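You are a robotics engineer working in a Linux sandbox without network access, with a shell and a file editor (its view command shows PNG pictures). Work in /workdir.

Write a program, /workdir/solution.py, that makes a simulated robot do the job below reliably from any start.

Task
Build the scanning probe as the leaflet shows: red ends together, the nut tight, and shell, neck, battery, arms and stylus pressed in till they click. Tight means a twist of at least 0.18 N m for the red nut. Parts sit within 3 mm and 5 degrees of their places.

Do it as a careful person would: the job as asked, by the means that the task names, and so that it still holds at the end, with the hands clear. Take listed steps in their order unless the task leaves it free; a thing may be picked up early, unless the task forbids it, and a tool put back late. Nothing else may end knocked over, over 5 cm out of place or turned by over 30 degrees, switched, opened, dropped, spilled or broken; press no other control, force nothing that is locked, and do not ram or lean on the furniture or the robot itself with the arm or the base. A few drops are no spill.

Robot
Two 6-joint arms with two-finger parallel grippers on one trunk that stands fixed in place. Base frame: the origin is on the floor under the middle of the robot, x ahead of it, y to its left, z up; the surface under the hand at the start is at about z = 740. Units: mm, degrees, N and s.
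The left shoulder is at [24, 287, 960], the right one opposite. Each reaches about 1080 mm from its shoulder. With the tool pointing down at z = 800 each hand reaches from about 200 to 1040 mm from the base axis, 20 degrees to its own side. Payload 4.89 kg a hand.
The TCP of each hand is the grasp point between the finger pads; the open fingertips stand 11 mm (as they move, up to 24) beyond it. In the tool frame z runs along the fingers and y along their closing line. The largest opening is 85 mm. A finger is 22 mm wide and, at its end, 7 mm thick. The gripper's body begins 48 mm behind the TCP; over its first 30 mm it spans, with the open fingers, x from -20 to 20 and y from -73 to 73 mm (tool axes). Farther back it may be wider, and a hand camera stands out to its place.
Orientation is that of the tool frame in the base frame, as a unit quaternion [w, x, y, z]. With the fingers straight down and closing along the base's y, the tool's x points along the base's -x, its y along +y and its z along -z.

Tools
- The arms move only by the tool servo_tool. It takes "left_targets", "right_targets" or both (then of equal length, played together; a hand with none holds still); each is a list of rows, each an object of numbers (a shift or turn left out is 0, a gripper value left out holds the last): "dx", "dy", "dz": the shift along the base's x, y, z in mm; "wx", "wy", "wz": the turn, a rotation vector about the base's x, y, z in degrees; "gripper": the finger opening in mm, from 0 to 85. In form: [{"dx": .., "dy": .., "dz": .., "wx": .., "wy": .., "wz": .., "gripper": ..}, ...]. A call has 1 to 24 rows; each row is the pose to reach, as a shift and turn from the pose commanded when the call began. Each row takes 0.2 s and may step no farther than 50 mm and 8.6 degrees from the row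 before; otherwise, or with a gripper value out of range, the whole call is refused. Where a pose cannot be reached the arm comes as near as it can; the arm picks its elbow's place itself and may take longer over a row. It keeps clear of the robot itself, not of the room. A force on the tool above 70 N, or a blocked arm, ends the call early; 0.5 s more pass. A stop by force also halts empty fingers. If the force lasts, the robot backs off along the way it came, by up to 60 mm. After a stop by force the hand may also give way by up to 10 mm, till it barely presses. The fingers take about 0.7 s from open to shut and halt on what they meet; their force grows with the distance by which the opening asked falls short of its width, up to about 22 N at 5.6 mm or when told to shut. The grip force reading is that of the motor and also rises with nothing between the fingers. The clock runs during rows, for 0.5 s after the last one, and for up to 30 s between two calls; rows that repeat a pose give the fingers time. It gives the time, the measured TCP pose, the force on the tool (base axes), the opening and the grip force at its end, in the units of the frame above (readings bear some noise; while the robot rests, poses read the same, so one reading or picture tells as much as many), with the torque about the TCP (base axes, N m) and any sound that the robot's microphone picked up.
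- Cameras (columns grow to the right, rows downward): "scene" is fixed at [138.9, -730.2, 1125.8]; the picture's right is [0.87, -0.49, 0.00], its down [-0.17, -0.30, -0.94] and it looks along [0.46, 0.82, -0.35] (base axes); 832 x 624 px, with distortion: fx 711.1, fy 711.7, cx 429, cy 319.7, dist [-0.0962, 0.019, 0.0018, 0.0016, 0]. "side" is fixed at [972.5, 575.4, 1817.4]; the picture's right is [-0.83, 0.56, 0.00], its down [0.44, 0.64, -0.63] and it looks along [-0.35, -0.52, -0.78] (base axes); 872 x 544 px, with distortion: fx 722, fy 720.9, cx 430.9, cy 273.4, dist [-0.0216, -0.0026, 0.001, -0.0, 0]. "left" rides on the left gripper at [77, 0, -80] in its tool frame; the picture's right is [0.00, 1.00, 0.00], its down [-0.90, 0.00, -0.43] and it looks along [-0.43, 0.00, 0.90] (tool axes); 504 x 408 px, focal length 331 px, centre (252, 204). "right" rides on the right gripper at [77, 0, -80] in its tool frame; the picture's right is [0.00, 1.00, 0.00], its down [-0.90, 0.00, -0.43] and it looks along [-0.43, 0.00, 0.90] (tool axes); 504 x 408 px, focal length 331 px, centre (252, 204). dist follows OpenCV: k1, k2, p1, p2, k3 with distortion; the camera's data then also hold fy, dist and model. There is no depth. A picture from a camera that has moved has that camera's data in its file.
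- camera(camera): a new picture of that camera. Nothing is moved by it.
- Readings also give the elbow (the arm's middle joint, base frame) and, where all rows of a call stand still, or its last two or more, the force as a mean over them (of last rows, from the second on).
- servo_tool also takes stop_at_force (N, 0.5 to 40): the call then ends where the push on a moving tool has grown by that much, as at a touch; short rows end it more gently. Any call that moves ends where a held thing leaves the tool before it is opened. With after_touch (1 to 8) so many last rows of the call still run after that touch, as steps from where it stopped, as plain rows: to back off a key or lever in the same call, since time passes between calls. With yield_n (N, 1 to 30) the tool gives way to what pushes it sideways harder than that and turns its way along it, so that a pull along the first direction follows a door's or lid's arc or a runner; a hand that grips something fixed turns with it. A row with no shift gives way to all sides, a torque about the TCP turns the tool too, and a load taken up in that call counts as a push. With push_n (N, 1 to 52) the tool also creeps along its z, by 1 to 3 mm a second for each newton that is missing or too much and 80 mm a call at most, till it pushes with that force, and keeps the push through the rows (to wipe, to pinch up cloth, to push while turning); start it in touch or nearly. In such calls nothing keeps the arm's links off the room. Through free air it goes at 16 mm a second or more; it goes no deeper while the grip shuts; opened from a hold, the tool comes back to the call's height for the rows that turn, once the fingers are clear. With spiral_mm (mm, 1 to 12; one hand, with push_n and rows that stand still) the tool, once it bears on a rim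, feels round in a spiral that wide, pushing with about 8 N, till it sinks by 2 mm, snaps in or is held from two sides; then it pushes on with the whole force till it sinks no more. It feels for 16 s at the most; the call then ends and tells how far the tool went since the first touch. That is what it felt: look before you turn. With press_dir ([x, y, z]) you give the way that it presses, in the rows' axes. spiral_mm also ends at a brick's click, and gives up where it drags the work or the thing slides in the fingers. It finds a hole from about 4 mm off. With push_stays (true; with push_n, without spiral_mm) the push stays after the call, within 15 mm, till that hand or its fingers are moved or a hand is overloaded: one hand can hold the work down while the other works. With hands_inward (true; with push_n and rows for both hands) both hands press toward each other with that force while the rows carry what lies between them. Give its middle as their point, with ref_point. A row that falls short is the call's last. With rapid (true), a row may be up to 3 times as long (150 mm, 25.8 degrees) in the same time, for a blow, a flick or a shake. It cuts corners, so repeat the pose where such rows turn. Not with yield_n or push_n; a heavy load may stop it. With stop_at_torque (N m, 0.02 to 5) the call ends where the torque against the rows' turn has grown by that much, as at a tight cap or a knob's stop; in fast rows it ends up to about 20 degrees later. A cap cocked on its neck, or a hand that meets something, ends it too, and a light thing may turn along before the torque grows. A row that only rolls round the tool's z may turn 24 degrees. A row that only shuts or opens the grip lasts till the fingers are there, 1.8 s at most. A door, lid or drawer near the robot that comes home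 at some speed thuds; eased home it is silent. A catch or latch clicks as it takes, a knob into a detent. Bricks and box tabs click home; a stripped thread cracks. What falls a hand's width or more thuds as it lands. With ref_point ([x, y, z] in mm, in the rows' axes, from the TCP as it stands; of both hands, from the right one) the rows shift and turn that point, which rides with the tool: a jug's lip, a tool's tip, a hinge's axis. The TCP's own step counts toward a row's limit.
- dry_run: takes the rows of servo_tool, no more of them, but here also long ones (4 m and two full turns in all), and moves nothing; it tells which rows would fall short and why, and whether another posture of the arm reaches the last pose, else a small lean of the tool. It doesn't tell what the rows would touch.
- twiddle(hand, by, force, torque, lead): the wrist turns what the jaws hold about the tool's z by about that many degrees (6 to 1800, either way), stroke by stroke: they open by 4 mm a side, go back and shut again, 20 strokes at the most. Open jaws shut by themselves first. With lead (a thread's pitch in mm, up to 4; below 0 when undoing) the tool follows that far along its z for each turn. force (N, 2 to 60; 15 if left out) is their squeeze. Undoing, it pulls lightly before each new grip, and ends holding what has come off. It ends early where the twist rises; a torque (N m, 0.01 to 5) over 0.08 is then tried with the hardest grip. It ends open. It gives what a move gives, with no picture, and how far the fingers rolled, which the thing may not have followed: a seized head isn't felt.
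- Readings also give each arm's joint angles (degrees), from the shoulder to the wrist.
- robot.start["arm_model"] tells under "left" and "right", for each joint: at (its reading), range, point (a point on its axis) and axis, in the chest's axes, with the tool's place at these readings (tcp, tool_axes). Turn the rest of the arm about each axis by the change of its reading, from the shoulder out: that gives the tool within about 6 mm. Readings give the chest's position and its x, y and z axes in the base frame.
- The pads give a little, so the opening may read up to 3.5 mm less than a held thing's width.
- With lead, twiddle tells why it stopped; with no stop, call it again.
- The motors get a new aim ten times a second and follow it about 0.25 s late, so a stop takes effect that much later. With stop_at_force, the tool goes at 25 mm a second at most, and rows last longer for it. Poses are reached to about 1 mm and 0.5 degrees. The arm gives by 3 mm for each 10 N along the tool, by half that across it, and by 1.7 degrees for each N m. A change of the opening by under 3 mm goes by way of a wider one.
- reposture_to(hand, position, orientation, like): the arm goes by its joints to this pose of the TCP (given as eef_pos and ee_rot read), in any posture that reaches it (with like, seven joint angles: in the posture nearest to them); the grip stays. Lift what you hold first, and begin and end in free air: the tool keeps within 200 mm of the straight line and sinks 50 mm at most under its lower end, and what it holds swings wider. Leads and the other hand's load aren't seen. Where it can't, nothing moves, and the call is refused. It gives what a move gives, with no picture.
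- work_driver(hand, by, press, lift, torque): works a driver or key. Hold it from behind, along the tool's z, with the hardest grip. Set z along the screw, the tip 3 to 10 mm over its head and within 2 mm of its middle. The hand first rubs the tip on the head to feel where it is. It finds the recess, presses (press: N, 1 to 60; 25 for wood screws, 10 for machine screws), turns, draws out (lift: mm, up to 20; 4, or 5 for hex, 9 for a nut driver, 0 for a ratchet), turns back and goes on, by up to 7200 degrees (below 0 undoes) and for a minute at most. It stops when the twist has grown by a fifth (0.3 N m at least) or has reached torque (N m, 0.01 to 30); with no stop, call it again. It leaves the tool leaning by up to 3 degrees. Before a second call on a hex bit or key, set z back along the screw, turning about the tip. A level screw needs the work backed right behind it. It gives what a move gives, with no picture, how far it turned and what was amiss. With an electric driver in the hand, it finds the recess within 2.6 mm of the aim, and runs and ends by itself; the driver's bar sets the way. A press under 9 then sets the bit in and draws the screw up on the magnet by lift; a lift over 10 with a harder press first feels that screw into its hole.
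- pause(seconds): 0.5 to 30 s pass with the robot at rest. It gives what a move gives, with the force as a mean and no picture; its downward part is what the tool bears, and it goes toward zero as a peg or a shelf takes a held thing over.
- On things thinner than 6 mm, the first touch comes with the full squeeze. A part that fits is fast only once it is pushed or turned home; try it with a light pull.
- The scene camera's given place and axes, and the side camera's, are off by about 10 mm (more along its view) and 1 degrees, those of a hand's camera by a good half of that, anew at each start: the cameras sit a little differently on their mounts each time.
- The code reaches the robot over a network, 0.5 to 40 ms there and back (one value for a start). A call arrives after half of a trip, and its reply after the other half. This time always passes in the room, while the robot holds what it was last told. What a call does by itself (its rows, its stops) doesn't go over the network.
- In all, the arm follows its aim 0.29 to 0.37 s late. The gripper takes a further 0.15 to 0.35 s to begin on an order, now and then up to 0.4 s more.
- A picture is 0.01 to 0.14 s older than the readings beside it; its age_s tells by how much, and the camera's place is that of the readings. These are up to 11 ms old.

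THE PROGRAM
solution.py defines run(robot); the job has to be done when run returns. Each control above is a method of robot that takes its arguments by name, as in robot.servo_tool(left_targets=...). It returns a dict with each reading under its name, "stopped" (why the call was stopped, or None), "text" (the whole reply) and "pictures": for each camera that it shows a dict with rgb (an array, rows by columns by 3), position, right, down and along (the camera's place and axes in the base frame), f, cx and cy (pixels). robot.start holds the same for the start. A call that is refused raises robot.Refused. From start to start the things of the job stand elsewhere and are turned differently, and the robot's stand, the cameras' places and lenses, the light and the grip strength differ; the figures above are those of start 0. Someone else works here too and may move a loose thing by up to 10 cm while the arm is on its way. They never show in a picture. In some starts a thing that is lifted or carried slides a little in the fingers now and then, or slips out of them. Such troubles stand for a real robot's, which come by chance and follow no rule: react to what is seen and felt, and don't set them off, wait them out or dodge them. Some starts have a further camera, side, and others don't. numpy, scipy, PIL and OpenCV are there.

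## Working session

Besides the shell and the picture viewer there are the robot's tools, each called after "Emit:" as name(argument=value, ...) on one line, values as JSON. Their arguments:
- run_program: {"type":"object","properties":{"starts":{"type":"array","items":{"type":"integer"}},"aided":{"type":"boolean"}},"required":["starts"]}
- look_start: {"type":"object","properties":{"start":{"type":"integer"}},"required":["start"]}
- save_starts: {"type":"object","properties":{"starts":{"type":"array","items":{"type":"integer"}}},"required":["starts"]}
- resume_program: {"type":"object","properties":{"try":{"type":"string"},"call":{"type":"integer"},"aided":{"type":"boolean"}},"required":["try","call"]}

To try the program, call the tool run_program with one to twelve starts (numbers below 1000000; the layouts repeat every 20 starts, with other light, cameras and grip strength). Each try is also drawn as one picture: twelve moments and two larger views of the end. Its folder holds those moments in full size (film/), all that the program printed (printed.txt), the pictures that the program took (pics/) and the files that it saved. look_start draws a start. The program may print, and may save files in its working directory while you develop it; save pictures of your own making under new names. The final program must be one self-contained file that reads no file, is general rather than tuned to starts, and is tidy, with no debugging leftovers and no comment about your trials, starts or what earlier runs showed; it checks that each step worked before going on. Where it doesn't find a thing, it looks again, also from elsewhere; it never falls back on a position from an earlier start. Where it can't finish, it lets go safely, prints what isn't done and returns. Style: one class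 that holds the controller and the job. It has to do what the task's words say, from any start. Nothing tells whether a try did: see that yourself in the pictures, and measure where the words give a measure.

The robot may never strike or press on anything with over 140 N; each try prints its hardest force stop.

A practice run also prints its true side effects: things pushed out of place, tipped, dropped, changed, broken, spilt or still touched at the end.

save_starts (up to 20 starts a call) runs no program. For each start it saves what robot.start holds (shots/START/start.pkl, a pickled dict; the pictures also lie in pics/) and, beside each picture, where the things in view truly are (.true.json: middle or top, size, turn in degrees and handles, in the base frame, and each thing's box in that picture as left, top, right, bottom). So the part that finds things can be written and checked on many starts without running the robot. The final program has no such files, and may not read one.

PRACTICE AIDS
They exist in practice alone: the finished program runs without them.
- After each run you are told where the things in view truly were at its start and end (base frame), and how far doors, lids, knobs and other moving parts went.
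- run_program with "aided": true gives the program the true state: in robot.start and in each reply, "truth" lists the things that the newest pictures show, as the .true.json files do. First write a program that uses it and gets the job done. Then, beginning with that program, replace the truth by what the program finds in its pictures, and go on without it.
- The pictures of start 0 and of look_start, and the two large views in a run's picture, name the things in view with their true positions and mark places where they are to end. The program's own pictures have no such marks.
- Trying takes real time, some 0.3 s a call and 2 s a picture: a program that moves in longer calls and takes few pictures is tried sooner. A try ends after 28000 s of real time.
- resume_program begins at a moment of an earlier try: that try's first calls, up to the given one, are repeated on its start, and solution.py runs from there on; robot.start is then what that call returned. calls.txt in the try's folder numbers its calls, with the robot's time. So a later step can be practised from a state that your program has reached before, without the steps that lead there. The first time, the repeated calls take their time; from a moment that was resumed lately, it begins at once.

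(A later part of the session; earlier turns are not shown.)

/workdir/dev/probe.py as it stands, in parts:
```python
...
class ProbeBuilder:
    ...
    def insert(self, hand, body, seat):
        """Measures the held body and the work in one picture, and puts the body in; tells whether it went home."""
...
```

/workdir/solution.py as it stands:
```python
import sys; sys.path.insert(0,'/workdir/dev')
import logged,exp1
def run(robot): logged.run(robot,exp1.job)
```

```bash
cd /workdir/dev/src; sed -n 32,102p b_see.py; cat d_move.py f_run.py
```

```text
        return np.log(view.sharp + 6) @ mix.T

    def learn_tint(self, hand, views):
        """Notes the table's colour as this hand's camera shows it."""
        tones = np.concatenate([self.tones(view)[::4, ::4, 1:].reshape(-1, 2) for view in views])
        self.tint[hand] = np.median(tones[np.abs(tones[:, 0] - np.percentile(tones[:, 0], 70)) < 0.08], 0)

    def colours(self, view):
        """How well each pixel shows each colour, judged against the table; the frame and fingers are unknown."""
        if view.colours is None:
            tones, tint = self.tones(view), self.tint[view.hand]
            blue, green = tones[..., 1] - tint[0], tones[..., 2] - tint[1]
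            light = tones[..., 0] - np.percentile(tones[..., 0][np.abs(blue) <= max(0.06, np.abs(blue).min())], 60)
            maps = np.ones((ANY + 1,) + light.shape, np.float32)
            maps[BARE] = ramp(np.abs(blue), 0.2, 0.1) * ramp(np.abs(green), 0.12, 0.06) * ramp(light, -1.2, -0.8)
            maps[TAKEN] = 1 - maps[BARE]
            maps[PLAIN] = ramp(blue, -0.1, -0.2) * ramp(blue, -0.9, -0.7) * ramp(np.abs(green), 0.2, 0.1)
            maps[DARK] = ramp(light, -0.3, -0.7)
            maps[RED] = cv2.dilate(ramp(blue, -0.6, -0.9) * ramp(green, -0.05, -0.15), None)
            maps[BLUE] = ramp(blue, 0.05, 0.2)
            maps[GREEN] = cv2.dilate(ramp(green, 0.08, 0.2) * ramp(blue, -0.9, -0.7), None)
            maps[YELLOW] = ramp(green, 0.05, 0.15) * ramp(blue, -0.6, -0.8)
            unknown = np.ones(light.shape, np.uint8)
            unknown[1:-1, 1:-1] = 0
            for solid in view.fingers.solids:
                self.paint(unknown, self.project(view, moved(view.tool, solid.corners)), 1)
            maps[:, unknown > 0] = 0.25
            view.colours = maps
        return view.colours

    @staticmethod
    def paint(image, points, value):
        cv2.fillConvexPoly(image, cv2.convexHull(np.int32(np.round(points * 4))), value, shift=2)

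    @staticmethod
    def sample(image, pixels, *layer):
        columns = np.clip(np.rint(pixels[..., 0]).astype(int), 0, image.shape[-1] - 1)
        rows = np.clip(np.rint(pixels[..., 1]).astype(int), 0, image.shape[-2] - 1)
        return image[(*layer, rows, columns)]

    # ---- Finding things by their colours ----

    def probes(self, view, bodies, middle):
        """Pixels at which the bodies should show each colour, with a band of bare table round them."""
        cell = 1.5 * view.focal / norm(middle - view.camera[:3, 3])
        solids = [(solid, moved(body.pose, solid.corners)) for body in bodies for solid in body.solids + body.stand]
        upright = self.upright(bodies[0])
        solids.sort(key=lambda pair: pair[1][:, 2].max() if upright else -norm(pair[1].mean(0) - view.camera[:3, 3]))
        cells = self.project(view, np.concatenate([corners for _, corners in solids])) / cell
        origin = cells.min(0) - 6
        label = np.zeros(np.clip(np.ptp(cells, axis=0)[::-1].astype(int) + 13, 1, 400), np.uint8)
        outlines = np.split(cells - origin, np.cumsum([len(corners) for _, corners in solids]))
        for (solid, corners), outline in zip(solids, outlines):
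            low, high = corners[:, 2].min(), corners[:, 2].max()
            top = solid.top if upright else TAKEN if solid.side == ANY else solid.side
            self.paint(label, outline, solid.side)
            self.paint(label, outline[corners[:, 2] >= high - max(0.2 * (high - low), 0.1)], top)
        gap = cv2.distanceTransform(np.uint8(label == 0), cv2.DIST_L2, 3)
        label[(gap > 1.2) & (gap < 4)] = BARE
        cells = cv2.findNonZero(label).reshape(-1, 2)
        colours = label[cells[:, 1], cells[:, 0]]
        groups = {colour: cells[colours == colour] for colour in range(BARE, ANY)}
        return {colour: (group[::1 + len(group) // 60] + origin) * cell
                for colour, group in groups.items() if len(group) > 3}

    def sweep(self, view, bodies, level, spots, yaws):
        """The best of these places and turns for bodies that are given round the origin, with its score."""
        maps, best = self.colours(view), Record(score=0.0, spot=spots[0], yaw=yaws[0], view=view)
        middle = np.r_[spots.mean(0), level]
        shifts = self.project(view, np.c_[spots, np.full(len(spots), level)]) - self.project(view, middle)
        for yaw in yaws:
    # ---- Room to move ----

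    def chart_table(self, views):
        """Charts the bare table, and guesses a height for all else that isn't a known part."""
        spots = CHART_CORNER + CHART_CELL * np.indices(CHART_SHAPE)[::-1].reshape(2, -1).T
        points = np.c_[spots, np.full(len(spots), TABLE)]
        bare = np.max([self.sample(self.colours(view), self.project(view, points), BARE) for view in views], 0) > 0.5
        known = self.relief(self.loose + self.stands, 25) > 0
        other = cv2.morphologyEx(np.uint8(~bare.reshape(CHART_SHAPE) & ~known), cv2.MORPH_OPEN, np.ones((7, 7)))
        self.open_table = CHART_CELL * cv2.distanceTransform(1 - other, cv2.DIST_L2, 5)
        standing = np.uint8((other > 0) & (np.cumsum(1 - other, 1) > 20))
        inside = CHART_CELL * cv2.distanceTransform(standing, cv2.DIST_L2, 5)
        self.fixtures = np.minimum(30 * standing + 1.7 * inside, 280).astype(np.float32)

    def relief(self, bodies, margin):
        """A chart of the heights over the table of the fixtures and these bodies, each spread by margin."""
        heights = np.zeros(CHART_SHAPE, np.float32)
        solids = [moved(body.pose, solid.corners) for body in bodies for solid in body.solids + body.stand]
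        for corners in sorted(solids, key=lambda corners: corners[:, 2].max()):
            self.paint(heights, (corners[:, :2] - CHART_CORNER) / CHART_CELL, corners[:, 2].max() - TABLE)
        disc = cv2.getStructuringElement(cv2.MORPH_ELLIPSE, (2 * int(margin / CHART_CELL) + 1,) * 2)
        return cv2.dilate(np.maximum(heights, self.fixtures), disc)

    def charted(self, chart, points):
        return self.sample(chart, (points[..., :2] - CHART_CORNER) / CHART_CELL)

    def things(self, *but):
        """All known bodies that rest somewhere."""
        return [body for body in self.loose + self.built + self.stands
                if not any(body is other for other in but + tuple(self.held.values()))]

    @staticmethod
    def arm_span(hand, tool):
        """The yaw that leaves the wrist in the middle of its range, and how much reach the arm has to spare."""
        x, y, z = tool[:3, 3] - 242 * tool[:3, 2] - (60, 420 * SIDE[hand], 960)
        out = max(np.hypot(x, y), 135)
        middle = np.degrees(np.arctan2(y, x) + SIDE[hand] * np.arcsin(134 / out))
        return middle, min(816 - np.hypot(np.sqrt(out ** 2 - 134 ** 2) - 100, z), out - 230)

    def stance(self, hand, tool):
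        """A pose as place, lean and yaw, with the yaw counted the way round that the wrist allows."""
        upright, middle = tool @ pose(spin=(0, 180, 0)), self.arm_span(hand, tool)[0]
        _, _, z, w = Rotation.from_matrix(upright[:3, :3]).as_quat()
        yaw = middle + wrapped(2 * np.degrees(np.arctan2(z, w)) - middle)
        return np.r_[tool[:3, 3], spin_of(turned(-yaw) @ upright)[:2], yaw]

    def reliefs(self, *but):
        """Charts of all that is in the way of a hand, with ever wider margins."""
        others = [other for other in self.things(*but) if not any(other.solids is body.stand for body in but)]
        return [self.relief(others, margin) for margin in (0, 5, 10, 15, 20)]

    def ease(self, hand, tool, points, reliefs):
        """Rates a pose by the least that it has to spare: in room round the hand, in reach and at the wrist."""
        middle, reach = self.arm_span(hand, tool)
        twist = abs(self.stance(hand, tool)[5] - middle)
        points = moved(tool, points)
        room = 5 * sum((points[:, 2] - TABLE > self.charted(relief, points)).all() for relief in reliefs)
        across = max(-SIDE[hand] * tool[1, 3], 0)
        return min(room, (168 - twist) / 2, reach / 2) - twist / 60 - across / 50

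    # ---- Moving ----

    def follow(self, hand, poses, gripper=None, **options):
        """Plays one row for each pose; tells why the robot stopped early, if it did."""
        origin, rows = self.aim[hand], []
        for target in poses:
            values = np.r_[target[:3, 3] - origin[:3, 3], spin_of(target @ inv(origin))].tolist()
            rows.append(dict(zip(("dx", "dy", "dz", "wx", "wy", "wz"), values)))
            if gripper is not None:
                rows[-1]["gripper"] = float(np.clip(gripper, 0, 85))
        stopped = self.order("servo_tool", **{hand + "_targets": rows}, **options)
        tool, way = self.tool(hand), unit(poses[-1][:3, 3] - origin[:3, 3])
        if "lies on the row" in self.state["text"]:
            self.aim[hand] = shifted(poses[-1], way * ((tool[:3, 3] - poses[-1][:3, 3]) @ way))
        elif stopped or "out of reach" in self.state["text"] or apart(tool, poses[-1])[0] > 12:
            self.aim[hand] = tool
        else:
            self.aim[hand] = poses[-1]
        body = self.held[hand]
        if body:
            body.pose = tool @ body.grip
            if self.opening(hand) < body.width - 2.5 or "left the tool" in (stopped or ""):
                raise RuntimeError(f"the {body.name} has slipped")
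        return stopped

    def route(self, hand, goal, shares):
        start, end = self.stance(hand, self.aim[hand]), self.stance(hand, goal)
        return [posed(start + share * (end - start)) for share in shares]

    def glide(self, hand, goal, gripper=None, leeway=8):
        """Moves straight to the goal through free air, easing in and out."""
        way = self.stance(hand, goal) - self.stance(hand, self.aim[hand])
        steps = max(norm(way[:3]) / 42, (norm(way[3:5]) + abs(way[5])) / 7.8, 0.1)
        legs = int(np.ceil(steps / 20.5))
        rows = np.arange(int(np.ceil(steps / legs)) + 2)
        speeds = np.minimum(np.minimum(rows + 1, rows[::-1] + 1), 3)
        for stop in self.route(hand, goal, np.arange(1, legs + 1) / legs):
            if self.follow(hand, self.route(hand, stop, np.r_[np.cumsum(speeds) / speeds.sum(), 1]), gripper):
                raise RuntimeError(f"the {hand} hand was stopped: {self.state['stopped']}")
            distance, angle = apart(self.tool(hand), stop)
            if distance > leeway or angle > 8:
                raise RuntimeError(f"the {hand} hand can't reach {stop[:3, 3].round()}")
            self.aim[hand] = self.route(hand, self.tool(hand), [0.25])[0]

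    def creep(self, hand, goal, guard, step=3.0, gripper=None):
        """Moves slowly to the goal; tells whether a push of guard N stopped it."""
        rows = int(np.clip(np.ceil(apart(self.aim[hand], goal)[0] / step), 1, 21))
        return self.follow(hand, self.route(hand, goal, np.r_[np.arange(1, rows + 1) / rows, 1, 1]), gripper,
                           stop_at_force=guard)

    def grip(self, hand, opening):
        self.follow(hand, [self.aim[hand]], opening)

    def travel(self, hand, goal, gripper=None):
        """Goes to the goal over all that stands in the way; a load is kept low for as long as it can be."""
        load = self.held[hand]
        gripper = None if load else gripper
        points = underside(max(self.opening(hand), gripper or 0))
        if load:
            points = np.r_[points, self.outline([self.body(load.name, load.grip)])]
        relief, tools = self.relief(self.things(), 20), self.route(hand, goal, np.linspace(0, 1, 31))
        carried = np.array([moved(tool, points) - UP * tool[2, 3] for tool in tools])
        levels = np.maximum.accumulate((TABLE + 20 + self.charted(relief, carried) - carried[..., 2]).max(1))
        gains = [norm(tool[:2, 3] - tools[0][:2, 3]) * (max(levels[-1], goal[2, 3]) - level)
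                 for tool, level in zip(tools, levels)]
        legs = [(goal, levels[-1])]
        if load and max(gains) > 4000:
            legs.insert(0, (at_level(tools[np.argmax(gains)], TABLE), levels[np.argmax(gains)]))
        for end, level in legs:
            if level > self.aim[hand][2, 3] + 4:
                self.glide(hand, at_level(self.aim[hand], level), leeway=50)
            if level > end[2, 3] + 4:
                self.glide(hand, at_level(end, level), gripper, leeway=50)
        self.glide(hand, goal, gripper)

    def park(self, hand):
        goal = pointing((420, 480 * SIDE[hand], 1020), 0)
        if hand not in self.steadying and apart(self.tool(hand), goal)[0] > 20:
            self.travel(hand, goal, 85)

    def make_way_for(self, hand):
        self.park("left" if hand == "right" else "right")
def run(robot):
    ProbeBuilder(robot).build()
```

```bash
cd /workdir/dev/src; sed -n 1,270p e_job.py
```

```text
    # ---- Getting to know the table ----

    def look_round(self, hand, stations):
        self.make_way_for(hand)
        views = []
        for x, y in stations:
            self.travel(hand, pointing((x, y * SIDE[hand], 1050), 0, 14), 85)
            views.append(self.look(hand))
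        return views

    def survey(self):
        """Finds all parts, the cameras' true places and the free table."""
        views, self.loose = [], []
        for hand in SIDE:
            views += self.look_round(hand, STATIONS)
            self.learn_tint(hand, views[-4:])
        groups = []
        for name, part in KINDS.items():
            pattern = [self.body(name, rest, on_stand=True) for rest in part.rests]
            match = self.search(views, pattern, self.loose)
            if match.score < LIKELY:
                raise RuntimeError(f"the {name} can't be found")
            self.loose += match.bodies
            groups.append(match)
        self.chart_table(views)
        for hand in ("right", "left"):
            self.calibrate(hand, views)
        self.fixtures = np.zeros_like(self.fixtures)
        for view in views:
            view.colours = None
        for match in groups:
            self.refind(match.view, match.bodies, self.things(*match.bodies), 18)
        self.chart_table(views)

    def calibrate(self, hand, views):
        """Looks at a cluster of parts from three sides to find where the hand's camera truly sits."""
        spots = grid(np.arange(420, 700, 20), np.arange(0, 300, 20) * SIDE[hand])
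        middles = np.array([body.pose[:2, 3] for body in self.loose if body.kind.sides < 12 and not body.stand])
        spot = spots[np.exp(-(norm(spots[:, None] - middles, axis=2) / 80) ** 2).sum(1).argmax()]
        level = TABLE + max(145, 45 + self.charted(self.relief(self.loose, 110), spot))
        near = [body for body in self.loose if norm(body.pose[:2, 3] - spot) < 170 and body.name != "neck"]
        views = [view for view in views if view.hand == hand]
        self.make_way_for(hand)
        for turn in (80, 0, -80):
            self.travel(hand, pointing((*spot, level), turn + self.arm_span(hand, pointing((*spot, level), 0))[0]))
            views.append(self.look(hand))
        for span in (36, 12, 5):
            traces = []
            for view in views:
                for body in near:
                    copy, others = self.placed([body], pose()), self.things(body)
                    if len(self.trace(view, body, others).points) > 30 and self.refind(view, copy, others, span) > SURE:
                        traces += self.measure([view], copy, others, 2)
                        traces[-1].body = body
            if not traces:
                raise RuntimeError(f"the {hand} camera shows none of the parts")
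            self.adjust_mount(hand, traces)

    def look_for(self, bodies):
        """Finds a part or the work when it isn't where it was: from over that place, then all over the table."""
        first, others = bodies[0], self.things(*bodies)
        self.release_work()
        patterns = [self.placed(bodies, inv(turned(yaw_of(first.pose), (*first.pose[:2, 3], TABLE))))]
        if not any(first is body for body in self.built):
            self.leave_stand(first)
            patterns = [[self.body(first.name, self.resting(first, pose(spin=spin)))]
                        for spin in [(0, 0, 0)] + first.kind.falls]
        x, y = np.clip(first.pose[:2, 3], (400, -420), (700, 420))
        hands = sorted(SIDE, key=lambda hand: norm(self.tool(hand)[:2, 3] - (x, y)))
        for hand, stations in [(hands[0], [(x, y * SIDE[hands[0]])])] + [(hand, STATIONS) for hand in hands]:
            views = self.look_round(hand, stations)
            match = max((self.search(views, pattern, others) for pattern in patterns), key=lambda match: match.score)
            if match.score > LIKELY:
                for body, found in zip(bodies, match.bodies):
                    body.pose, body.astray = found.pose, False
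                return
        raise RuntimeError(f"the {first.name} can't be found")

    # ---- Picking up and setting down ----

    def plan(self, body, seat):
        """The easiest way to take the body to its seat: a hand, a grasp, and a pose of the body at either end."""
        turns = [turned(360 * side / body.kind.sides) for side in range(body.kind.sides)]
        reliefs, ways = self.reliefs(body), []
        for hand in ("right",) if body.kind.way_in[0] else SIDE:
            for grasp in body.kind.grasps:
                grasp = self.off_table(grasp, [body.pose])
                points, rated = underside(grasp.width + 14), []
                for end in (body.pose, seat):
                    eases = [self.ease(hand, end @ turn @ grasp.pose, points, reliefs) for turn in turns]
                    rated.append((max(eases), end @ turns[np.argmax(eases)]))
                (pick_ease, rest), (seat_ease, goal) = rated
                ways.append(Record(hand=hand, grasp=grasp, rest=rest, seat=goal, open=pick_ease > 0,
                                   ease=min(pick_ease, seat_ease) + 0.2 * (pick_ease + seat_ease)))
        return max(ways, key=lambda way: way.ease)

    def plan_rescue(self, body):
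        """The best way to take up a body that lies badly, and to tip it toward upright by up to a quarter turn."""
        bulk = max((solid.corners for solid in body.solids), key=lambda corners: np.ptp(corners, axis=0).prod())
        middle = moved(body.pose, bulk.min(0) + np.ptp(bulk, axis=0) / 2)
        middle[2] = max(middle[2], moved(body.pose, bulk)[:, 2].max() - 35)
        tilt, reliefs, ways = np.degrees(np.arccos(np.clip(body.pose[2, 2], 0, 1))), self.reliefs(body), []
        for axis, width in zip(np.r_[body.pose[:3, :3].T, -body.pose[:3, :3].T], np.tile(np.ptp(bulk, axis=0), 2)):
            for turn in (0, tilt) if abs(axis[2]) < 0.2 and width < 60 else ():
                lie = self.resting(body, pose(spin=axis * turn) @ body.pose)
                tool = pointing(middle, np.degrees(np.arctan2(-axis[0], axis[1])), -0.3 * turn)
                grasp = Record(pose=inv(body.pose) @ tool @ pose((0, 0, 6 - finger_reach(width))), width=width)
                grasp = self.off_table(grasp, [body.pose, shifted(lie, UP * TABLE)])
                gain = 2 * lie[2, 2] + lie[2, 0] / 2 + turn / 90
                for hand in SIDE:
                    ease = self.ease(hand, body.pose @ grasp.pose, underside(width + 14), reliefs)
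                    ways.append(Record(hand=hand, grasp=grasp, rest=body.pose, lie=lie,
                                       ease=ease + 30 * gain + 200 * (ease > 0)))
        return max(ways, key=lambda way: way.ease)

    @staticmethod
    def off_table(grasp, rests):
        """The grasp, drawn back as far as the fingertips need to clear the table at these poses of the body."""
        corners, back = [(side * 12, 0, finger_reach(grasp.width)) for side in (1, -1)], 0
        for tool in (rest @ grasp.pose for rest in rests):
            back = max(back, (TABLE + 0.3 - moved(tool, corners)[:, 2].min()) / -tool[2, 2])
        return Record(pose=grasp.pose @ pose((0, 0, -back)), width=grasp.width)

    def over(self, tool, bodies, gap):
        """The tool pose raised till its fingertips are this far over the bodies."""
        return at_level(tool, self.outline(bodies)[:, 2].max() + gap + 15)

    def pick_up(self, body, seat):
        """Takes the body, measuring it from just above first; returns the way that it is to be carried."""
        for _ in range(10):
            if body.astray and body.haunts:
                body.pose = body.haunts.pop()
            elif body.astray:
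                self.look_for([body])
            way = self.plan(body, seat) if self.upright(body) else None
            rescue = not (way and way.open)
            if rescue:
                self.release_work()
                way = self.plan_rescue(body)
            hand, body.pose = way.hand, way.rest
            self.make_way_for(hand)
            self.travel(hand, self.over(body.pose @ way.grasp.pose, [body], 25), 85)
            view, others = self.look(hand), self.things(body)
            if self.built and apart(body.pose, seat)[0] < 12:
                body.astray = self.fit_best(view, [body], [pose(UP * rise) for rise in (3, 6, 9)], IN_SOCKET, others) < SURE
            else:
                body.astray = self.refind(view, [body], others, 12) < LIKELY
            if body.astray or (np.array(apart(way.rest, body.pose)) > (12, 10)).any():
                continue
            body.haunts = [body.pose] + [seat] * (bool(self.built) and not body.kind.way_in[0])
            if self.take(hand, body, way.grasp):
                if not rescue:
                    return way
                self.set_down(hand, self.free_place(hand, way.lie))
        raise RuntimeError(f"the {body.name} can't be picked up")

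    def take(self, hand, body, grasp):
        """Goes down round the body, grips it and lifts it a little; tells whether that worked."""
        goal = body.pose @ grasp.pose
        above = self.over(goal, [body], 12)
        self.glide(hand, above, grasp.width + 14)
        if not self.creep(hand, goal, 8, step=5):
            self.grip(hand, 0)
            if -3.5 < self.opening(hand) - grasp.width < 2 + grasp.width / 10:
                miss = inv(self.tool(hand)) @ goal
                body.grip = pose(miss[:3, 3] * (1, 0, 1), spin_of(miss) * (0, 1, 0)) @ inv(grasp.pose)
                self.held[hand], body.width = body, self.opening(hand)
                self.leave_stand(body)
                self.creep(hand, shifted(goal, UP * 15), 15, step=5)
                return True
            self.grip(hand, grasp.width + 14)
        self.glide(hand, at_level(self.tool(hand), above[2, 3] + 15))
        return False

    def leave_stand(self, body):
        if body.stand:
            self.stands.append(Record(name="stand", pose=body.pose, solids=body.stand, stand=[]))
            body.stand = []

    def check_grip(self, view, body):
        """Measures how the body sits in the fingers; it may have slid down or tilted."""
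        body.pose = view.tool @ body.grip
        pinch = moved(view.tool, (0, 0, finger_reach(body.width) - 6))
        slides = [shifted(about(pinch, view.tool[:3, 1] * tilt), -UP * slide)
                  for slide in (0, 2.5, 5, 7.5, 10) for tilt in (0, -5, 5)]
        self.fit_best(view, [body], slides[1:], IN_FINGERS, frame=view.tool)
        body.grip = inv(view.tool) @ body.pose

    def free_place(self, hand, lie):
        """A pose like lie for the held body, on bare table near the hand and within easy reach of both hands."""
        body, spots = self.held[hand], grid(np.arange(340, 760, 15), np.arange(-360, 360, 15))
        radius = norm(self.outline([self.body(body.name, lie)])[:, :2], axis=1).max()
        spare = [cKDTree(self.outline(self.things())[:, :2]).query(spots)[0], self.charted(self.open_table, spots)]
        spare += [norm(spots - other.pose[:2, 3], axis=1) - 110 for other in self.built[:1]]
        for side in SIDE.values():
            out = norm(spots - (60, 420 * side), axis=1)
            spare += [out - 300, 900 - out]
        ratings = np.minimum(np.min(spare, 0) - radius, 60) - norm(spots - body.pose[:2, 3], axis=1) / 12
        reliefs, points, places = self.reliefs(), underside(body.width + 14), []
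        tall = self.relief(self.things(), 140)
        for index in np.argsort(-ratings)[:120:6]:
            for yaw in range(0, 360, 20):
                place = turned(yaw, (*spots[index], TABLE)) @ lie
                tool = place @ inv(body.grip)
                wrist = moved(tool, (0, 0, -242))
                outward = unit(wrist[:2] - (60, 420 * SIDE[hand])) @ tool[:2, 2]
                eases = [self.ease(hand, tool, points, reliefs), wrist[2] - TABLE - 50 - self.charted(tall, wrist),
                         wrist[2] - TABLE - 80 - 120 * outward]
                if body.kind.way_in[0]:
                    eases.append(self.ease("right", shifted(place @ body.kind.grasps[0].pose, UP * 8), points, reliefs))
                places.append((min(eases) + ratings[index] / 4, place))
        return max(places, key=lambda place: place[0])[1]

    def set_down(self, hand, place):
        body = self.held[hand]
        goal = place @ inv(body.grip)
        self.travel(hand, shifted(goal, UP * 15))
        self.creep(hand, shifted(goal, -UP), 6, step=2)
        self.let_go(hand, 70)
        body.pose = place

    def let_go(self, hand, rise):
        """Opens the hand and draws it back."""
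        self.held[hand] = None
        self.steadying.discard(hand)
        self.grip(hand, self.opening(hand) + 12)
        self.glide(hand, self.aim[hand] @ pose((0, 0, -rise)))

    # ---- Keeping track of the work ----

    def part(self, name):
        return next(body for body in self.loose if body.name == name)

    def join(self, body, seat):
        """Counts the body as built in, at this pose on the base."""
        self.loose = [other for other in self.loose if other is not body]
        self.built.append(body)
        body.seat = seat
        body.pose = self.work_frame(body.name) @ seat

    def crown(self):
        """The hub and what it carries: these can turn a little on the neck."""
        return [body for body in self.built if body.name in ("hub", "nut", "arm")]

    def work_frame(self, name="base"):
        """The frame in which the seat of this kind of part is given."""
        anchor = self.crown()[0] if name in ("nut", "arm") else self.built[0]
        return anchor.pose @ inv(anchor.seat)

    def twist(self):
        """How far the hub is turned out of line with the base."""
        return yaw_of(inv(self.work_frame()) @ self.work_frame("arm")) if self.crown() else 0

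    def find_work(self, hand, slack=ON_TABLE):
        """Measures, from where the hand is, what it holds and where the work stands."""
        view, crown, twist = self.look(hand), self.crown(), self.twist()
        if self.held[hand]:
            self.check_grip(view, self.held[hand])
        trunk = [body for body in self.built if body.name not in ("hub", "nut", "arm")]
        others = self.things(*self.built) + [body for body in self.held.values() if body]
        share = self.fit_best(view, trunk, [], slack, others + crown)
        if share < 0.55 and slack is ON_TABLE:
            copies = self.placed(trunk, pose())
            self.refind(view, copies, others + crown, 15)
            share = self.fit_best(view, trunk, [copies[0].pose @ inv(trunk[0].pose)], slack, others + crown)
        if crown:
            motion = self.work_frame() @ crown[0].seat @ turned(twist) @ inv(crown[0].pose)
            for body in crown:
                body.pose = motion @ body.pose
            self.fit_best(view, crown, [], ON_PEG, others + trunk)
```

```bash
cd /workdir/dev/src; sed -n 270,500p e_job.py; cd ..; cat logged.py wrapper.py exp1.py show.py mk.sh
```

```text
            self.fit_best(view, crown, [], ON_PEG, others + trunk)
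        if share < LIKELY:
            self.built[0].astray = True
            raise RuntimeError("the probe isn't where it was")
        return view

    def proud(self, view, body):
        """How far the picture shows a built-in body to stand out of its seat; infinite if it isn't there."""
        copy, place = self.placed([body], pose()), self.work_frame(body.name) @ body.seat
        outward = -place[:3, :3] @ body.kind.way_in
        motions = [pose(outward * step) for step in (-3, 3, 6, 9)]
        share = self.fit_best(view, copy, motions, IN_SOCKET, self.things(body), favour=1.25)
        return (copy[0].pose[:3, 3] - place[:3, 3]) @ outward if share > 0.3 else np.inf

    def hold_work(self, hand, grasp, width, frame="base"):
        """Grips the work at a pose that is given in one of its frames."""
        self.make_way_for(hand)
        self.travel(hand, self.work_frame(frame) @ grasp @ pose((0, 0, -60)), 85)
        self.find_work(hand)
        goal = self.work_frame(frame) @ grasp
        self.glide(hand, goal @ pose((0, 0, -40)), width + 14)
        self.steadying.add(hand)
        if not self.creep(hand, goal, 6, step=5):
            self.grip(hand, 0)
        if abs(self.opening(hand) - width) > 3:
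            raise RuntimeError("the probe can't be held")

    def release_work(self):
        for hand in sorted(self.steadying):
            self.let_go(hand, 60)

    def steady_hub(self):
        """Has the left hand hold the hub, leaving the side toward the right hand free."""
        if "left" not in self.steadying:
            facing = 90 * round((-90 - yaw_of(self.work_frame())) / 90)
            grasp = turned(facing, (NECK_X, 0, 0)) @ pointing((-22, 0, HUB_Z + 5 + finger_reach(46)), 0)
            self.hold_work("left", grasp, 46, "arm")

    def turn_work(self, yaw):
        """Grips the shell near its nose and turns the work on the table till it has this yaw."""
        grasp = pointing((50, 0, 64), 180)
        for _ in range(4):
            turn = np.clip(wrapped(yaw - yaw_of(self.work_frame())), -100, 100)
            if abs(turn) < 15:
                return
            self.release_work()
            turns = [turned(turn * (1 - np.cos(angle)) / 2) for angle in np.linspace(0, np.pi, int(abs(turn) / 4.8) + 4)[1:]]
            reliefs, points = self.reliefs(*self.built), underside(70)
            hand = max(SIDE, key=lambda hand: 3 * SIDE[hand] + min(
                self.ease(hand, self.work_frame() @ step @ grasp, points, reliefs) for step in [pose()] + turns))
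            self.hold_work(hand, grasp, 56)
            frame, start = self.work_frame(), self.aim[hand]
            self.follow(hand, [frame @ step @ inv(frame) @ start for step in turns])
            for body in self.built:
                body.pose = self.aim[hand] @ inv(start) @ body.pose
            self.let_go(hand, 70)
            self.find_work(hand)
        raise RuntimeError("the probe can't be turned")

    # ---- Putting together ----

    def choose_site(self, base):
        """A pose for the base with room round it, within easy reach of both hands."""
        spots = grid(np.arange(320, 700, 10), np.arange(-200, 260, 10))
        parts = cKDTree(self.outline(self.things(base))[:, :2])
        lanes = [np.linspace(body.pose[:2, 3], body.pose[:2, 3] - (220, 0), 12)
                 for body in self.loose if body.kind.way_in[0]]
        spare = [self.charted(self.open_table, spots) - 100, cKDTree(np.concatenate(lanes)).query(spots)[0] - 150,
                 150 - self.charted(self.relief([], 110), spots)]
        for side in SIDE.values():
            out = norm(spots - (60, 420 * side), axis=1)
            spare += [out - 380, 850 - out]
        sites = []
        for yaw in (270, 240, 210, 180):
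            along = turned(yaw)[:2, 0]
            room = [parts.query(spots + step * along)[0] - 60 for step in (-45, -15, 15, 45)]
            rating = np.minimum(np.min(spare + room, 0), 45) + np.minimum(np.min(spare, 0), 60) / 10
            sites.append((rating.max() + 12 * (yaw == 270), turned(yaw, (*spots[rating.argmax()], TABLE))))
        return max(sites, key=lambda site: site[0])[1]

    def set_base(self):
        if not self.built:
            base = self.part("base")
            way = self.pick_up(base, self.choose_site(base))
            self.set_down(way.hand, way.seat)
            self.join(base, pose())
            self.find_work(way.hand)

    def feel_in(self, hand, goal, way, depth):
        """Tries the socket at the goal, then round about it; returns the hand's free load once past the rim."""
        across, snaps = unit(np.cross(way, goal[:3, 1])), self.snaps()
        for sideways, up in FEELERS:
            aim = shifted(goal, sideways * goal[:3, 1] + up * across)
            self.creep(hand, shifted(aim, -way * (depth + 3)), 6, step=4)
            free = self.force(hand)
            blocked = self.creep(hand, shifted(aim, -way * (depth - 3.5)), 7, step=2)
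            if self.snaps() > snaps or not blocked and (free - self.force(hand)) @ way < 4:
                return free
        return None

    def press(self, hand, goal, way, free, snaps):
        """Pushes on, harder when it sticks, till so many snaps have been heard or, with none due, to the goal."""
        force, short = 4, np.inf
        for _ in range(12):
            before, short = short, (goal[:3, 3] - self.tool(hand)[:3, 3]) @ way
            force += 2.3 * (short > before - 0.7)
            if (self.snaps() >= snaps or force > 11) if snaps else (short < 1.2 or force > 7):
                break
            push = self.force(hand) - free
            aside, pushing = (push - (push @ way) * way) / (3 * STIFFNESS), -push @ way
            ahead = (force - pushing) / STIFFNESS + max(short, 0) * (pushing < 2.5)
            self.creep(hand, shifted(self.aim[hand], aside + way * ahead), max(force - pushing, 0) + 3, step=2)
        push = self.force(hand) - free
        self.follow(hand, [shifted(self.aim[hand], (push + (push @ way) * way) / (2 * STIFFNESS))] * 2)
        return short

    def insert(self, hand, body, seat):
        """Measures the held body and the work in one picture, and puts the body in; tells whether it went home."""
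        part, place = body.kind, self.work_frame(body.name) @ seat
        inward = place[:3, :3] @ part.way_in
        self.glide(hand, shifted(place @ inv(body.grip), -inward * (part.clear + 15)) @ pose((0, part.peek, 0)))
        self.find_work(hand, UNTOUCHED if body.name == "stylus" else ON_TABLE)
        place = self.work_frame(body.name) @ seat
        goal, inward = place @ inv(body.grip), place[:3, :3] @ part.way_in
        if part.clear > part.depth:
            self.glide(hand, shifted(goal, -inward * (part.clear + 8)))
        snaps = part.clicks * (self.snaps() + 1)
        free = self.feel_in(hand, goal, inward, part.depth)
        if free is not None:
            rise = THREAD * (body.name == "nut")
            short = self.press(hand, shifted(goal, -inward * rise), inward, free, snaps)
            if self.snaps() >= snaps if snaps else short + rise < part.depth - 2.5:
                return True
        self.creep(hand, shifted(goal, -inward * (part.clear + 15)), 12, step=5)
        return False

    def install(self, name, seat):
        """Takes a part of this kind to its seat, puts it in and checks that it sits there."""
        if any(body.name == name and apart(body.seat, seat)[0] < 1 for body in self.built):
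            return
        body, level = self.part(name), KINDS[name].way_in[0]
        if level:
            self.turn_work(90 - yaw_of(seat))
            if not body.astray:
                self.steady_hub()
        way = self.pick_up(body, self.work_frame(name) @ seat)
        hand, seat = way.hand, inv(self.work_frame(name)) @ way.seat
        if level:
            self.steady_hub()
        lead = pose(-body.kind.way_in * (body.kind.clear + 15 + 90 * level))
        self.travel(hand, self.work_frame(name) @ seat @ lead @ inv(body.grip) @ pose((0, body.kind.peek, 0)))
        if not any(self.insert(hand, body, seat) for _ in range(3)):
            raise RuntimeError(f"the {name} doesn't go home")
        self.let_go(hand, 60)
        self.join(body, seat)
        rise = THREAD * (name == "nut")
        body.pose = shifted(body.pose, UP * rise)
        view = self.find_work(hand)
        if not body.kind.clicks and self.proud(view, body) > rise + 4:
            self.loose.append(self.built.pop())
            body.astray = True
            raise RuntimeError(f"the {name} doesn't sit in its place")

    def tighten_nut(self):
        """The right hand holds the shell while the left one runs the nut down and makes it tight."""
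        nut = self.built[-1]
        self.turn_work(270)
        self.hold_work("right", pointing((48, 0, 52), 180, -35), 56)
        top = pointing(nut.pose[:3, 3] + UP * (4.5 + finger_reach(27)), -20)
        self.travel("left", shifted(top, UP * 45), 41)
        self.creep("left", top, 6, step=5)
        self.steadying.add("left")
        for _ in range(5):
            stopped = self.order("twiddle", hand="left", by=1800, lead=PITCH, torque=0.26)
            self.aim["left"] = self.tool("left")
            if stopped:
                break
        nut.pose = self.work_frame("nut") @ nut.seat
        self.release_work()
        if "rose to the torque" not in (stopped or "") or self.proud(self.find_work("left"), nut) > 2:
            raise RuntimeError("the nut isn't tight")

    # ---- The job ----

    def free_hands(self):
        """Sets down what the hands still hold, lets go of the work and finds that again if need be."""
        for hand, body in self.held.items():
            if body:
                self.held[hand], body.astray = None, True
                body.haunts = [place for place in body.haunts if norm(place[:2, 3] - body.pose[:2, 3]) < 120]
                self.grip(hand, 0)
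                if self.opening(hand) > 1.5:
                    self.held[hand], body.width = body, self.opening(hand)
                    self.set_down(hand, self.free_place(hand, self.resting(body, body.pose)))
                    body.haunts = []
        self.release_work()
        if self.built and self.built[0].astray:
            self.look_for(self.built)

    def insist(self, step, *arguments):
        """Carries out a step, and begins it anew after a mishap; tells whether it got done."""
        for attempt in range(5):
            try:
                if attempt:
                    self.free_hands()
                step(*arguments)
                return True
            except (RuntimeError, self.robot.Refused) as mishap:
                print(f"Mishap: {mishap}.")
        return False

    def withdraw(self):
        self.free_hands()
        for hand in ("right", "left"):
            self.park(hand)

    def build(self):
        steps = [("finding the parts", self.survey), ("the base", self.set_base)]
        steps += [(f"the {name}", self.install, name, KINDS[name].seats[0])
                  for name in ("laser", "board", "camera", "shell", "neck", "battery", "hub", "nut")]
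        steps += [("tightening the nut", self.tighten_nut)]
        steps += [(f"the {name}", self.install, name, seat) for name in ("arm", "stylus") for seat in KINDS[name].seats]
        while steps and self.insist(*steps[0][1:]):
            steps.pop(0)
        self.insist(self.withdraw)
        print("Not done: " + ", ".join(step[0] for step in steps) + "." if steps else "The probe is built.")
import sys,time,pickle,traceback,importlib,os
import numpy as np
np.set_printoptions(precision=1,suppress=True,linewidth=220)
def make(P):
  pose,inv,spin_of,yaw_of,apart=P.pose,P.inv,P.spin_of,P.yaw_of,P.apart
  def fmt(m): return f"{m[:3,3]} y{yaw_of(m):.1f}"
  def six(m): return f"{m[:3,3]} {spin_of(m)}"
  class Logged(P.ProbeBuilder):
    def __init__(s,robot):
        s.f=open('log.txt','w',buffering=1); s.n=0; s.depth=0; s.target=None; s.t0=time.time(); s.truth=[]; s.seen={}
        pickle.dump({k:v for k,v in robot.start.items()},open('start.pkl','wb'))
        super().__init__(robot)
    def log(s,*a): print(f"{s.state['time']:6.1f}",' '*s.depth,*a,file=s.f)
    def follow(s,hand,poses,gripper=None,**o):
        s.target=(hand,poses[-1],len(poses),gripper); return super().follow(hand,poses,gripper,**o)
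    def order(s,control,**a):
        r=super().order(control,**a); l=s.state
        ex=[x for x in l['text'].split('\n') if not x.startswith(('time','left_','right_','chest','left joints','right joints')) and 'stops so far' not in x]; ex=[x[:110] for x in ex]
        h=s.target[0] if control=='servo_tool' and s.target else a.get('hand','left')
        e=''
        if s.target and control=='servo_tool':
            e=f"n{s.target[2]} g{s.target[3]} err {s.tool(h)[:3,3]-s.target[1][:3,3]} {apart(s.tool(h),s.target[1])[1]:.1f}"
        st=s.stance(h,s.tool(h)); o={k:v for k,v in a.items() if not k.endswith('targets') and k!='hand'}
        s.log('.',h[0],control if control!='servo_tool' else '',st[:3],st[3:],e,'F',s.force(h),'T',l[h+'_ft_torque'],'w',l[h+'_width'],o or '',*ex); s.target=None
        return r
    def look(s,hand):
        r=s.robot.camera(camera=hand); Pc=r['pictures'][hand]; s.n+=1
        v=s.view_of(hand,Pc); v.n=s.n; s.truth=r.get('truth',[])
        B=lambda L:[(b.name,b.pose,bool(b.stand),getattr(b,'grip',None)) for b in L]
        pickle.dump(dict(hand=hand,picture=Pc,state={k:x for k,x in s.state.items() if k!='pictures'},mount=s.mount,err=dict(s.mount_error),tint=dict(s.tint),loose=B(s.loose),built=B(s.built),held={h:B([b])[0] for h,b in s.held.items() if b},truth=s.truth),open(f'v{s.n:03d}.pkl','wb'))
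        for t in s.truth:
            nm=t['name']; c=np.array(t['centre']); old=s.seen.setdefault(nm,[])
            if not any(np.linalg.norm(c-o)<4 for o in old):
                if old and len(s.built)<9 and (nm!='target arm' or len(old)>3) or t.get('tilt',0)>5: s.log('TRUTH',nm,c,t['yaw'],'tilt',t.get('tilt'))
                old.append(c)
        T={t['name'].split()[-1]:t for t in s.truth}
        s.log('LOOK',s.n,hand,*([f"{k} {T[k]['centre']} {T[k]['yaw']}" for k in ('shell','neck','hub','nut') if k in T] if len(s.built)>8 else [])); return v
    def fit(s,views,bodies,*a,**k):
        b0=bodies[0].pose; r=super().fit(views,bodies,*a,**k)
        if not s.quiet: s.log('fit',getattr(views[0],'n',0),bodies[0].name,len(bodies),f'{r:.2f}',fmt(bodies[0].pose),'d',six(inv(b0)@bodies[0].pose))
        return r
    quiet=0
    def search(s,views,bodies,*a):
        s.quiet+=1; m=super().search(views,bodies,*a); s.quiet-=1
        s.log('search',bodies[0].name,f'{m.score:.2f}',*((fmt(m.bodies[0].pose),'up',m.bodies[0].pose[2,:3]) if m.bodies else ())); return m
    def calibrate(s,*a):
        s.quiet+=1; super().calibrate(*a); s.quiet-=1
    def refind(s,view,bodies,*a,**k):
        b0=bodies[0].pose; s.quiet+=1; r=super().refind(view,bodies,*a,**k); s.quiet-=1
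        if not s.quiet: s.log('refind',getattr(view,'n',0),bodies[0].name,f'{r:.2f}',fmt(bodies[0].pose),'d',six(inv(b0)@bodies[0].pose))
        return r
    def fit_best(s,view,bodies,*a,**k):
        b0=bodies[0].pose; s.quiet+=1; r=super().fit_best(view,bodies,*a,**k); s.quiet-=1
        if not s.quiet: s.log('fit',getattr(view,'n',0),bodies[0].name,len(bodies),f'{r:.2f}',fmt(bodies[0].pose),'d',bodies[0].pose[:3,3]-b0[:3,3],spin_of(inv(b0)@bodies[0].pose))
        return r
    def plan_rescue(s,body):
        w=super().plan_rescue(body); s.log('rescue',body.name,w.hand,f'{w.ease:.1f}',fmt(w.rest),'up',w.rest[2,:3],'->',w.lie[2,:3]); return w
    def adjust_mount(s,hand,traces):
        super().adjust_mount(hand,traces); e=np.concatenate([s.residuals(t,pose())[0][t.weight>0.3] for t in traces])
        s.log('mount',hand,len(traces),s.mount_error[hand][:3,3],np.round(spin_of(s.mount_error[hand]),2).tolist(),'med',round(float(np.median(np.abs(e))),2))
    def plan(s,body,*a,**k):
        w=super().plan(body,*a,**k); s.log('plan',body.name,w.hand,f'{w.ease:.1f}',fmt(w.rest),fmt(w.seat)); return w
    def chart_table(s,views):
        super().chart_table(views); import cv2
        cv2.imwrite('chart.png',np.uint8(np.clip(np.dstack([s.relief(s.loose,0)*2,s.fixtures,s.open_table]),0,255)))
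  def wrap(name):
    def f(s,*a,**k):
        tag=' '.join(str(getattr(x,'name',x)) for x in a if isinstance(x,(str,int,float)) or hasattr(x,'name'))
        s.log('>',name,tag); s.depth+=1
        try: r=getattr(P.ProbeBuilder,name)(s,*a,**k)
        except Exception as e:
            s.log('!',name,repr(e)); raise
        finally: s.depth-=1
        if isinstance(r,(bool,float,np.floating,np.bool_)): s.log('<',name,r if isinstance(r,(bool,np.bool_)) else round(float(r),2))
        return r
    setattr(Logged,name,f)
  skip={'plan_rescue','calibrate','look','fit','search','refind','adjust_mount','plan','chart_table','order','follow'}
  src=open(P.__file__).read(); job=src[src.index('# ---- Getting to know'):]
  import re
  for name in re.findall(r'\n    def (\w+)\(self',job):
    if name not in skip|{'part','over','join','things','crown','work_frame','off_table','twist','leave_stand','release_work','steady_hub','insist'}: wrap(name)
  return Logged
def run(robot,job='build'):
    import shutil; shutil.copy('/workdir/dev/probe.py','probe_used.py'); sys.path.insert(0,os.getcwd())
    P=importlib.import_module('probe_used'); b=make(P)(robot)
    try: getattr(b,job)() if isinstance(job,str) else job(b,P)
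    except Exception as e:
        b.log(traceback.format_exc()); print('FAILED',repr(e))
    print('t',b.state['time'],'real',round(time.time()-b.t0),'built',len(b.built),{x:b.sounds.count(x) for x in set(b.sounds)},'twist',round(float(b.twist()),1))
import sys; sys.path.insert(0,'/workdir/dev')
import logged
def run(robot): logged.run(robot)
import numpy as np,os,traceback
def drops(names,seed):
  def job(b,P):
    rng=np.random.default_rng(seed); b.survey()
    for name in names:
        body=b.part(name); seat=P.turned(0,(500,0,800))
        try:
            way=b.pick_up(body,seat); hand=way.hand
            place=b.free_place(hand,b.resting(body,body.pose)); goal=P.shifted(place@P.inv(body.grip),P.UP*rng.uniform(40,150))
            d=rng.normal(size=3)*(1,1,0); d/=np.linalg.norm(d)
            b.travel(hand,P.shifted(goal,-d*70))
            tilt=P.pose(spin=(0,rng.choice([0,25,40]),0)); b.glide(hand,b.aim[hand]@tilt); s=b.aim[hand]
            b.held[hand]=None; b.log('DROP',name,'height',round(goal[2,3]-(place@P.inv(body.grip))[2,3]))
            rows=[dict(dx=float(d[0]*x),dy=float(d[1]*x),gripper=float(body.width+12)) for x in (15,45,80,110,130,135,135)]
            b.order('servo_tool',**{hand+'_targets':rows}); b.aim[hand]=b.tool(hand); body.pose=place; body.astray=True; body.haunts=[]
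            b.order('pause',seconds=2.0)
            way=b.pick_up(body,seat)
            b.set_down(way.hand,b.free_place(way.hand,b.resting(body,body.pose))); b.log('OK',name); b.look(way.hand)
        except Exception as e:
            b.log('FAIL',name,traceback.format_exc()[-400:]); print('FAIL',name,e)
            try: b.free_hands()
            except Exception as e: b.log('FAIL2',repr(e))
  return job
def pops(b,P):
    b.survey(); b.set_base()
    for n in ('shell',): b.insist(b.install,n,P.KINDS[n].seats[0])
    def push(x,z,forces):
        b.make_way_for('left'); top=b.work_frame()@P.pointing((x,0,z+24),90)
        b.travel('left',P.shifted(top,P.UP*25),0); b.creep('left',P.shifted(top,P.UP*1),5)
        for f in forces:
            b.log('PUSH',x,f); b.creep('left',P.shifted(top,-P.UP*f/2.5),35,step=1)
        b.glide('left',P.shifted(top,P.UP*40))
    push(-5,60,(5,10,15,20,25)); push(-5,60,(5,))
    push(66,60,(5,8,11,14,17,20)); push(-5,60,(3,6))
    for n in ('neck','battery'): b.insist(b.install,n,P.KINDS[n].seats[0])
    push(35,86.4,(5,8,11,14,17,20,25)); push(35,86.4,(3,6,9)); push(-32.3,160,(3,6,9,12,15,18,22)); push(35,86.4,(3,6,9)); push(-32.3,160,(3,6,9))
def job(b,P):
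    n=int(os.getcwd().split('start')[-1]) if 'start' in os.getcwd() else -1; print(os.getcwd())
    A=['laser','camera','board','battery','nut','neck','arm','stylus','hub','shell']
    {130:pops,131:drops(A,1),132:drops(A[::-1],2),133:drops(A[4:]+A[:4],3)}[n](b,P)
"""show.py out run n n ... : pictures with the model drawn as it was believed AFTER that picture (or before, with 'b')."""
import sys,pickle,os; sys.path.insert(0,'/workdir/dev'); from probe import *
def rundir(r):
    import glob; return sorted(glob.glob(f'/workdir/runs/{r}*'))[0]
def load(r,n):
    d=pickle.load(open(f'{rundir(r)}/v{n:03d}.pkl','rb')); st=pickle.load(open(f'{rundir(r)}/start.pkl','rb'))
    b=ProbeBuilder(Record(start=st)); b.state=d['state']; b.mount=d['mount']; b.mount_error=d['err']; b.tint=d['tint']
    def B(x):
        o=b.body(x[0],x[1],x[2]); o.grip=x[3]; return o
    b.loose=[B(x) for x in d['loose']]; b.built=[B(x) for x in d['built']]
    v=b.view_of(d['hand'],d['picture']); v.rgb=d['picture']['rgb']; v.truth=d['truth']
    for h,x in d['held'].items():
        o=next(o for o in b.loose+b.built if o.name==x[0] and np.allclose(o.pose,x[1])); b.held[h]=o; o.pose=b.tool(h)@o.grip
    return b,v
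def draw(b,v,bodies=None,k=2,gain=1.0):
    im=cv2.resize(np.uint8(255*(v.rgb/255.)**gain),None,fx=k,fy=k,interpolation=cv2.INTER_CUBIC)[...,::-1].copy(); al=b.loose+b.built
    for o in al if bodies is None else bodies:
        t=b.trace(v,o,[x for x in al if x is not o])
        for p in t.pixels: cv2.circle(im,tuple(np.int32((p+0.5)*k)),0,(0,255,255) if any(o is x for x in b.held.values()) else (0,255,0),-1)
    return im
def sheet(ims,out,cols=2):
    while len(ims)%cols: ims.append(np.zeros_like(ims[0]))
    cv2.imwrite(out,np.vstack([np.hstack(ims[i:i+cols]) for i in range(0,len(ims),cols)]))
if __name__=='__main__':
    ims=[]; a=sys.argv[2:]; k=float(os.environ.get('K',1.5))
    for x in a:
        r,n=x.split(':'); b,v=load(r,int(n)); im=draw(b,v,k=k,gain=0.75); cv2.putText(im,x,(5,20),0,0.6,(255,255,255),2); ims.append(im)
    sheet(ims,sys.argv[1],int(os.environ.get('C',2)))
#!/bin/sh
cd /workdir/dev/src
{ cat a_head.py; echo; echo; cat c_class.py; for f in b_see.py d_move.py e_job.py; do [ -f $f ] && { echo; cat $f; }; done; [ -f f_run.py ] && { echo; echo; cat f_run.py; }; } > ../probe.py
```

```bash
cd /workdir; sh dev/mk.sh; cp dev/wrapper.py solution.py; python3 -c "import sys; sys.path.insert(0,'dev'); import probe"
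```

```text
(no output)
```

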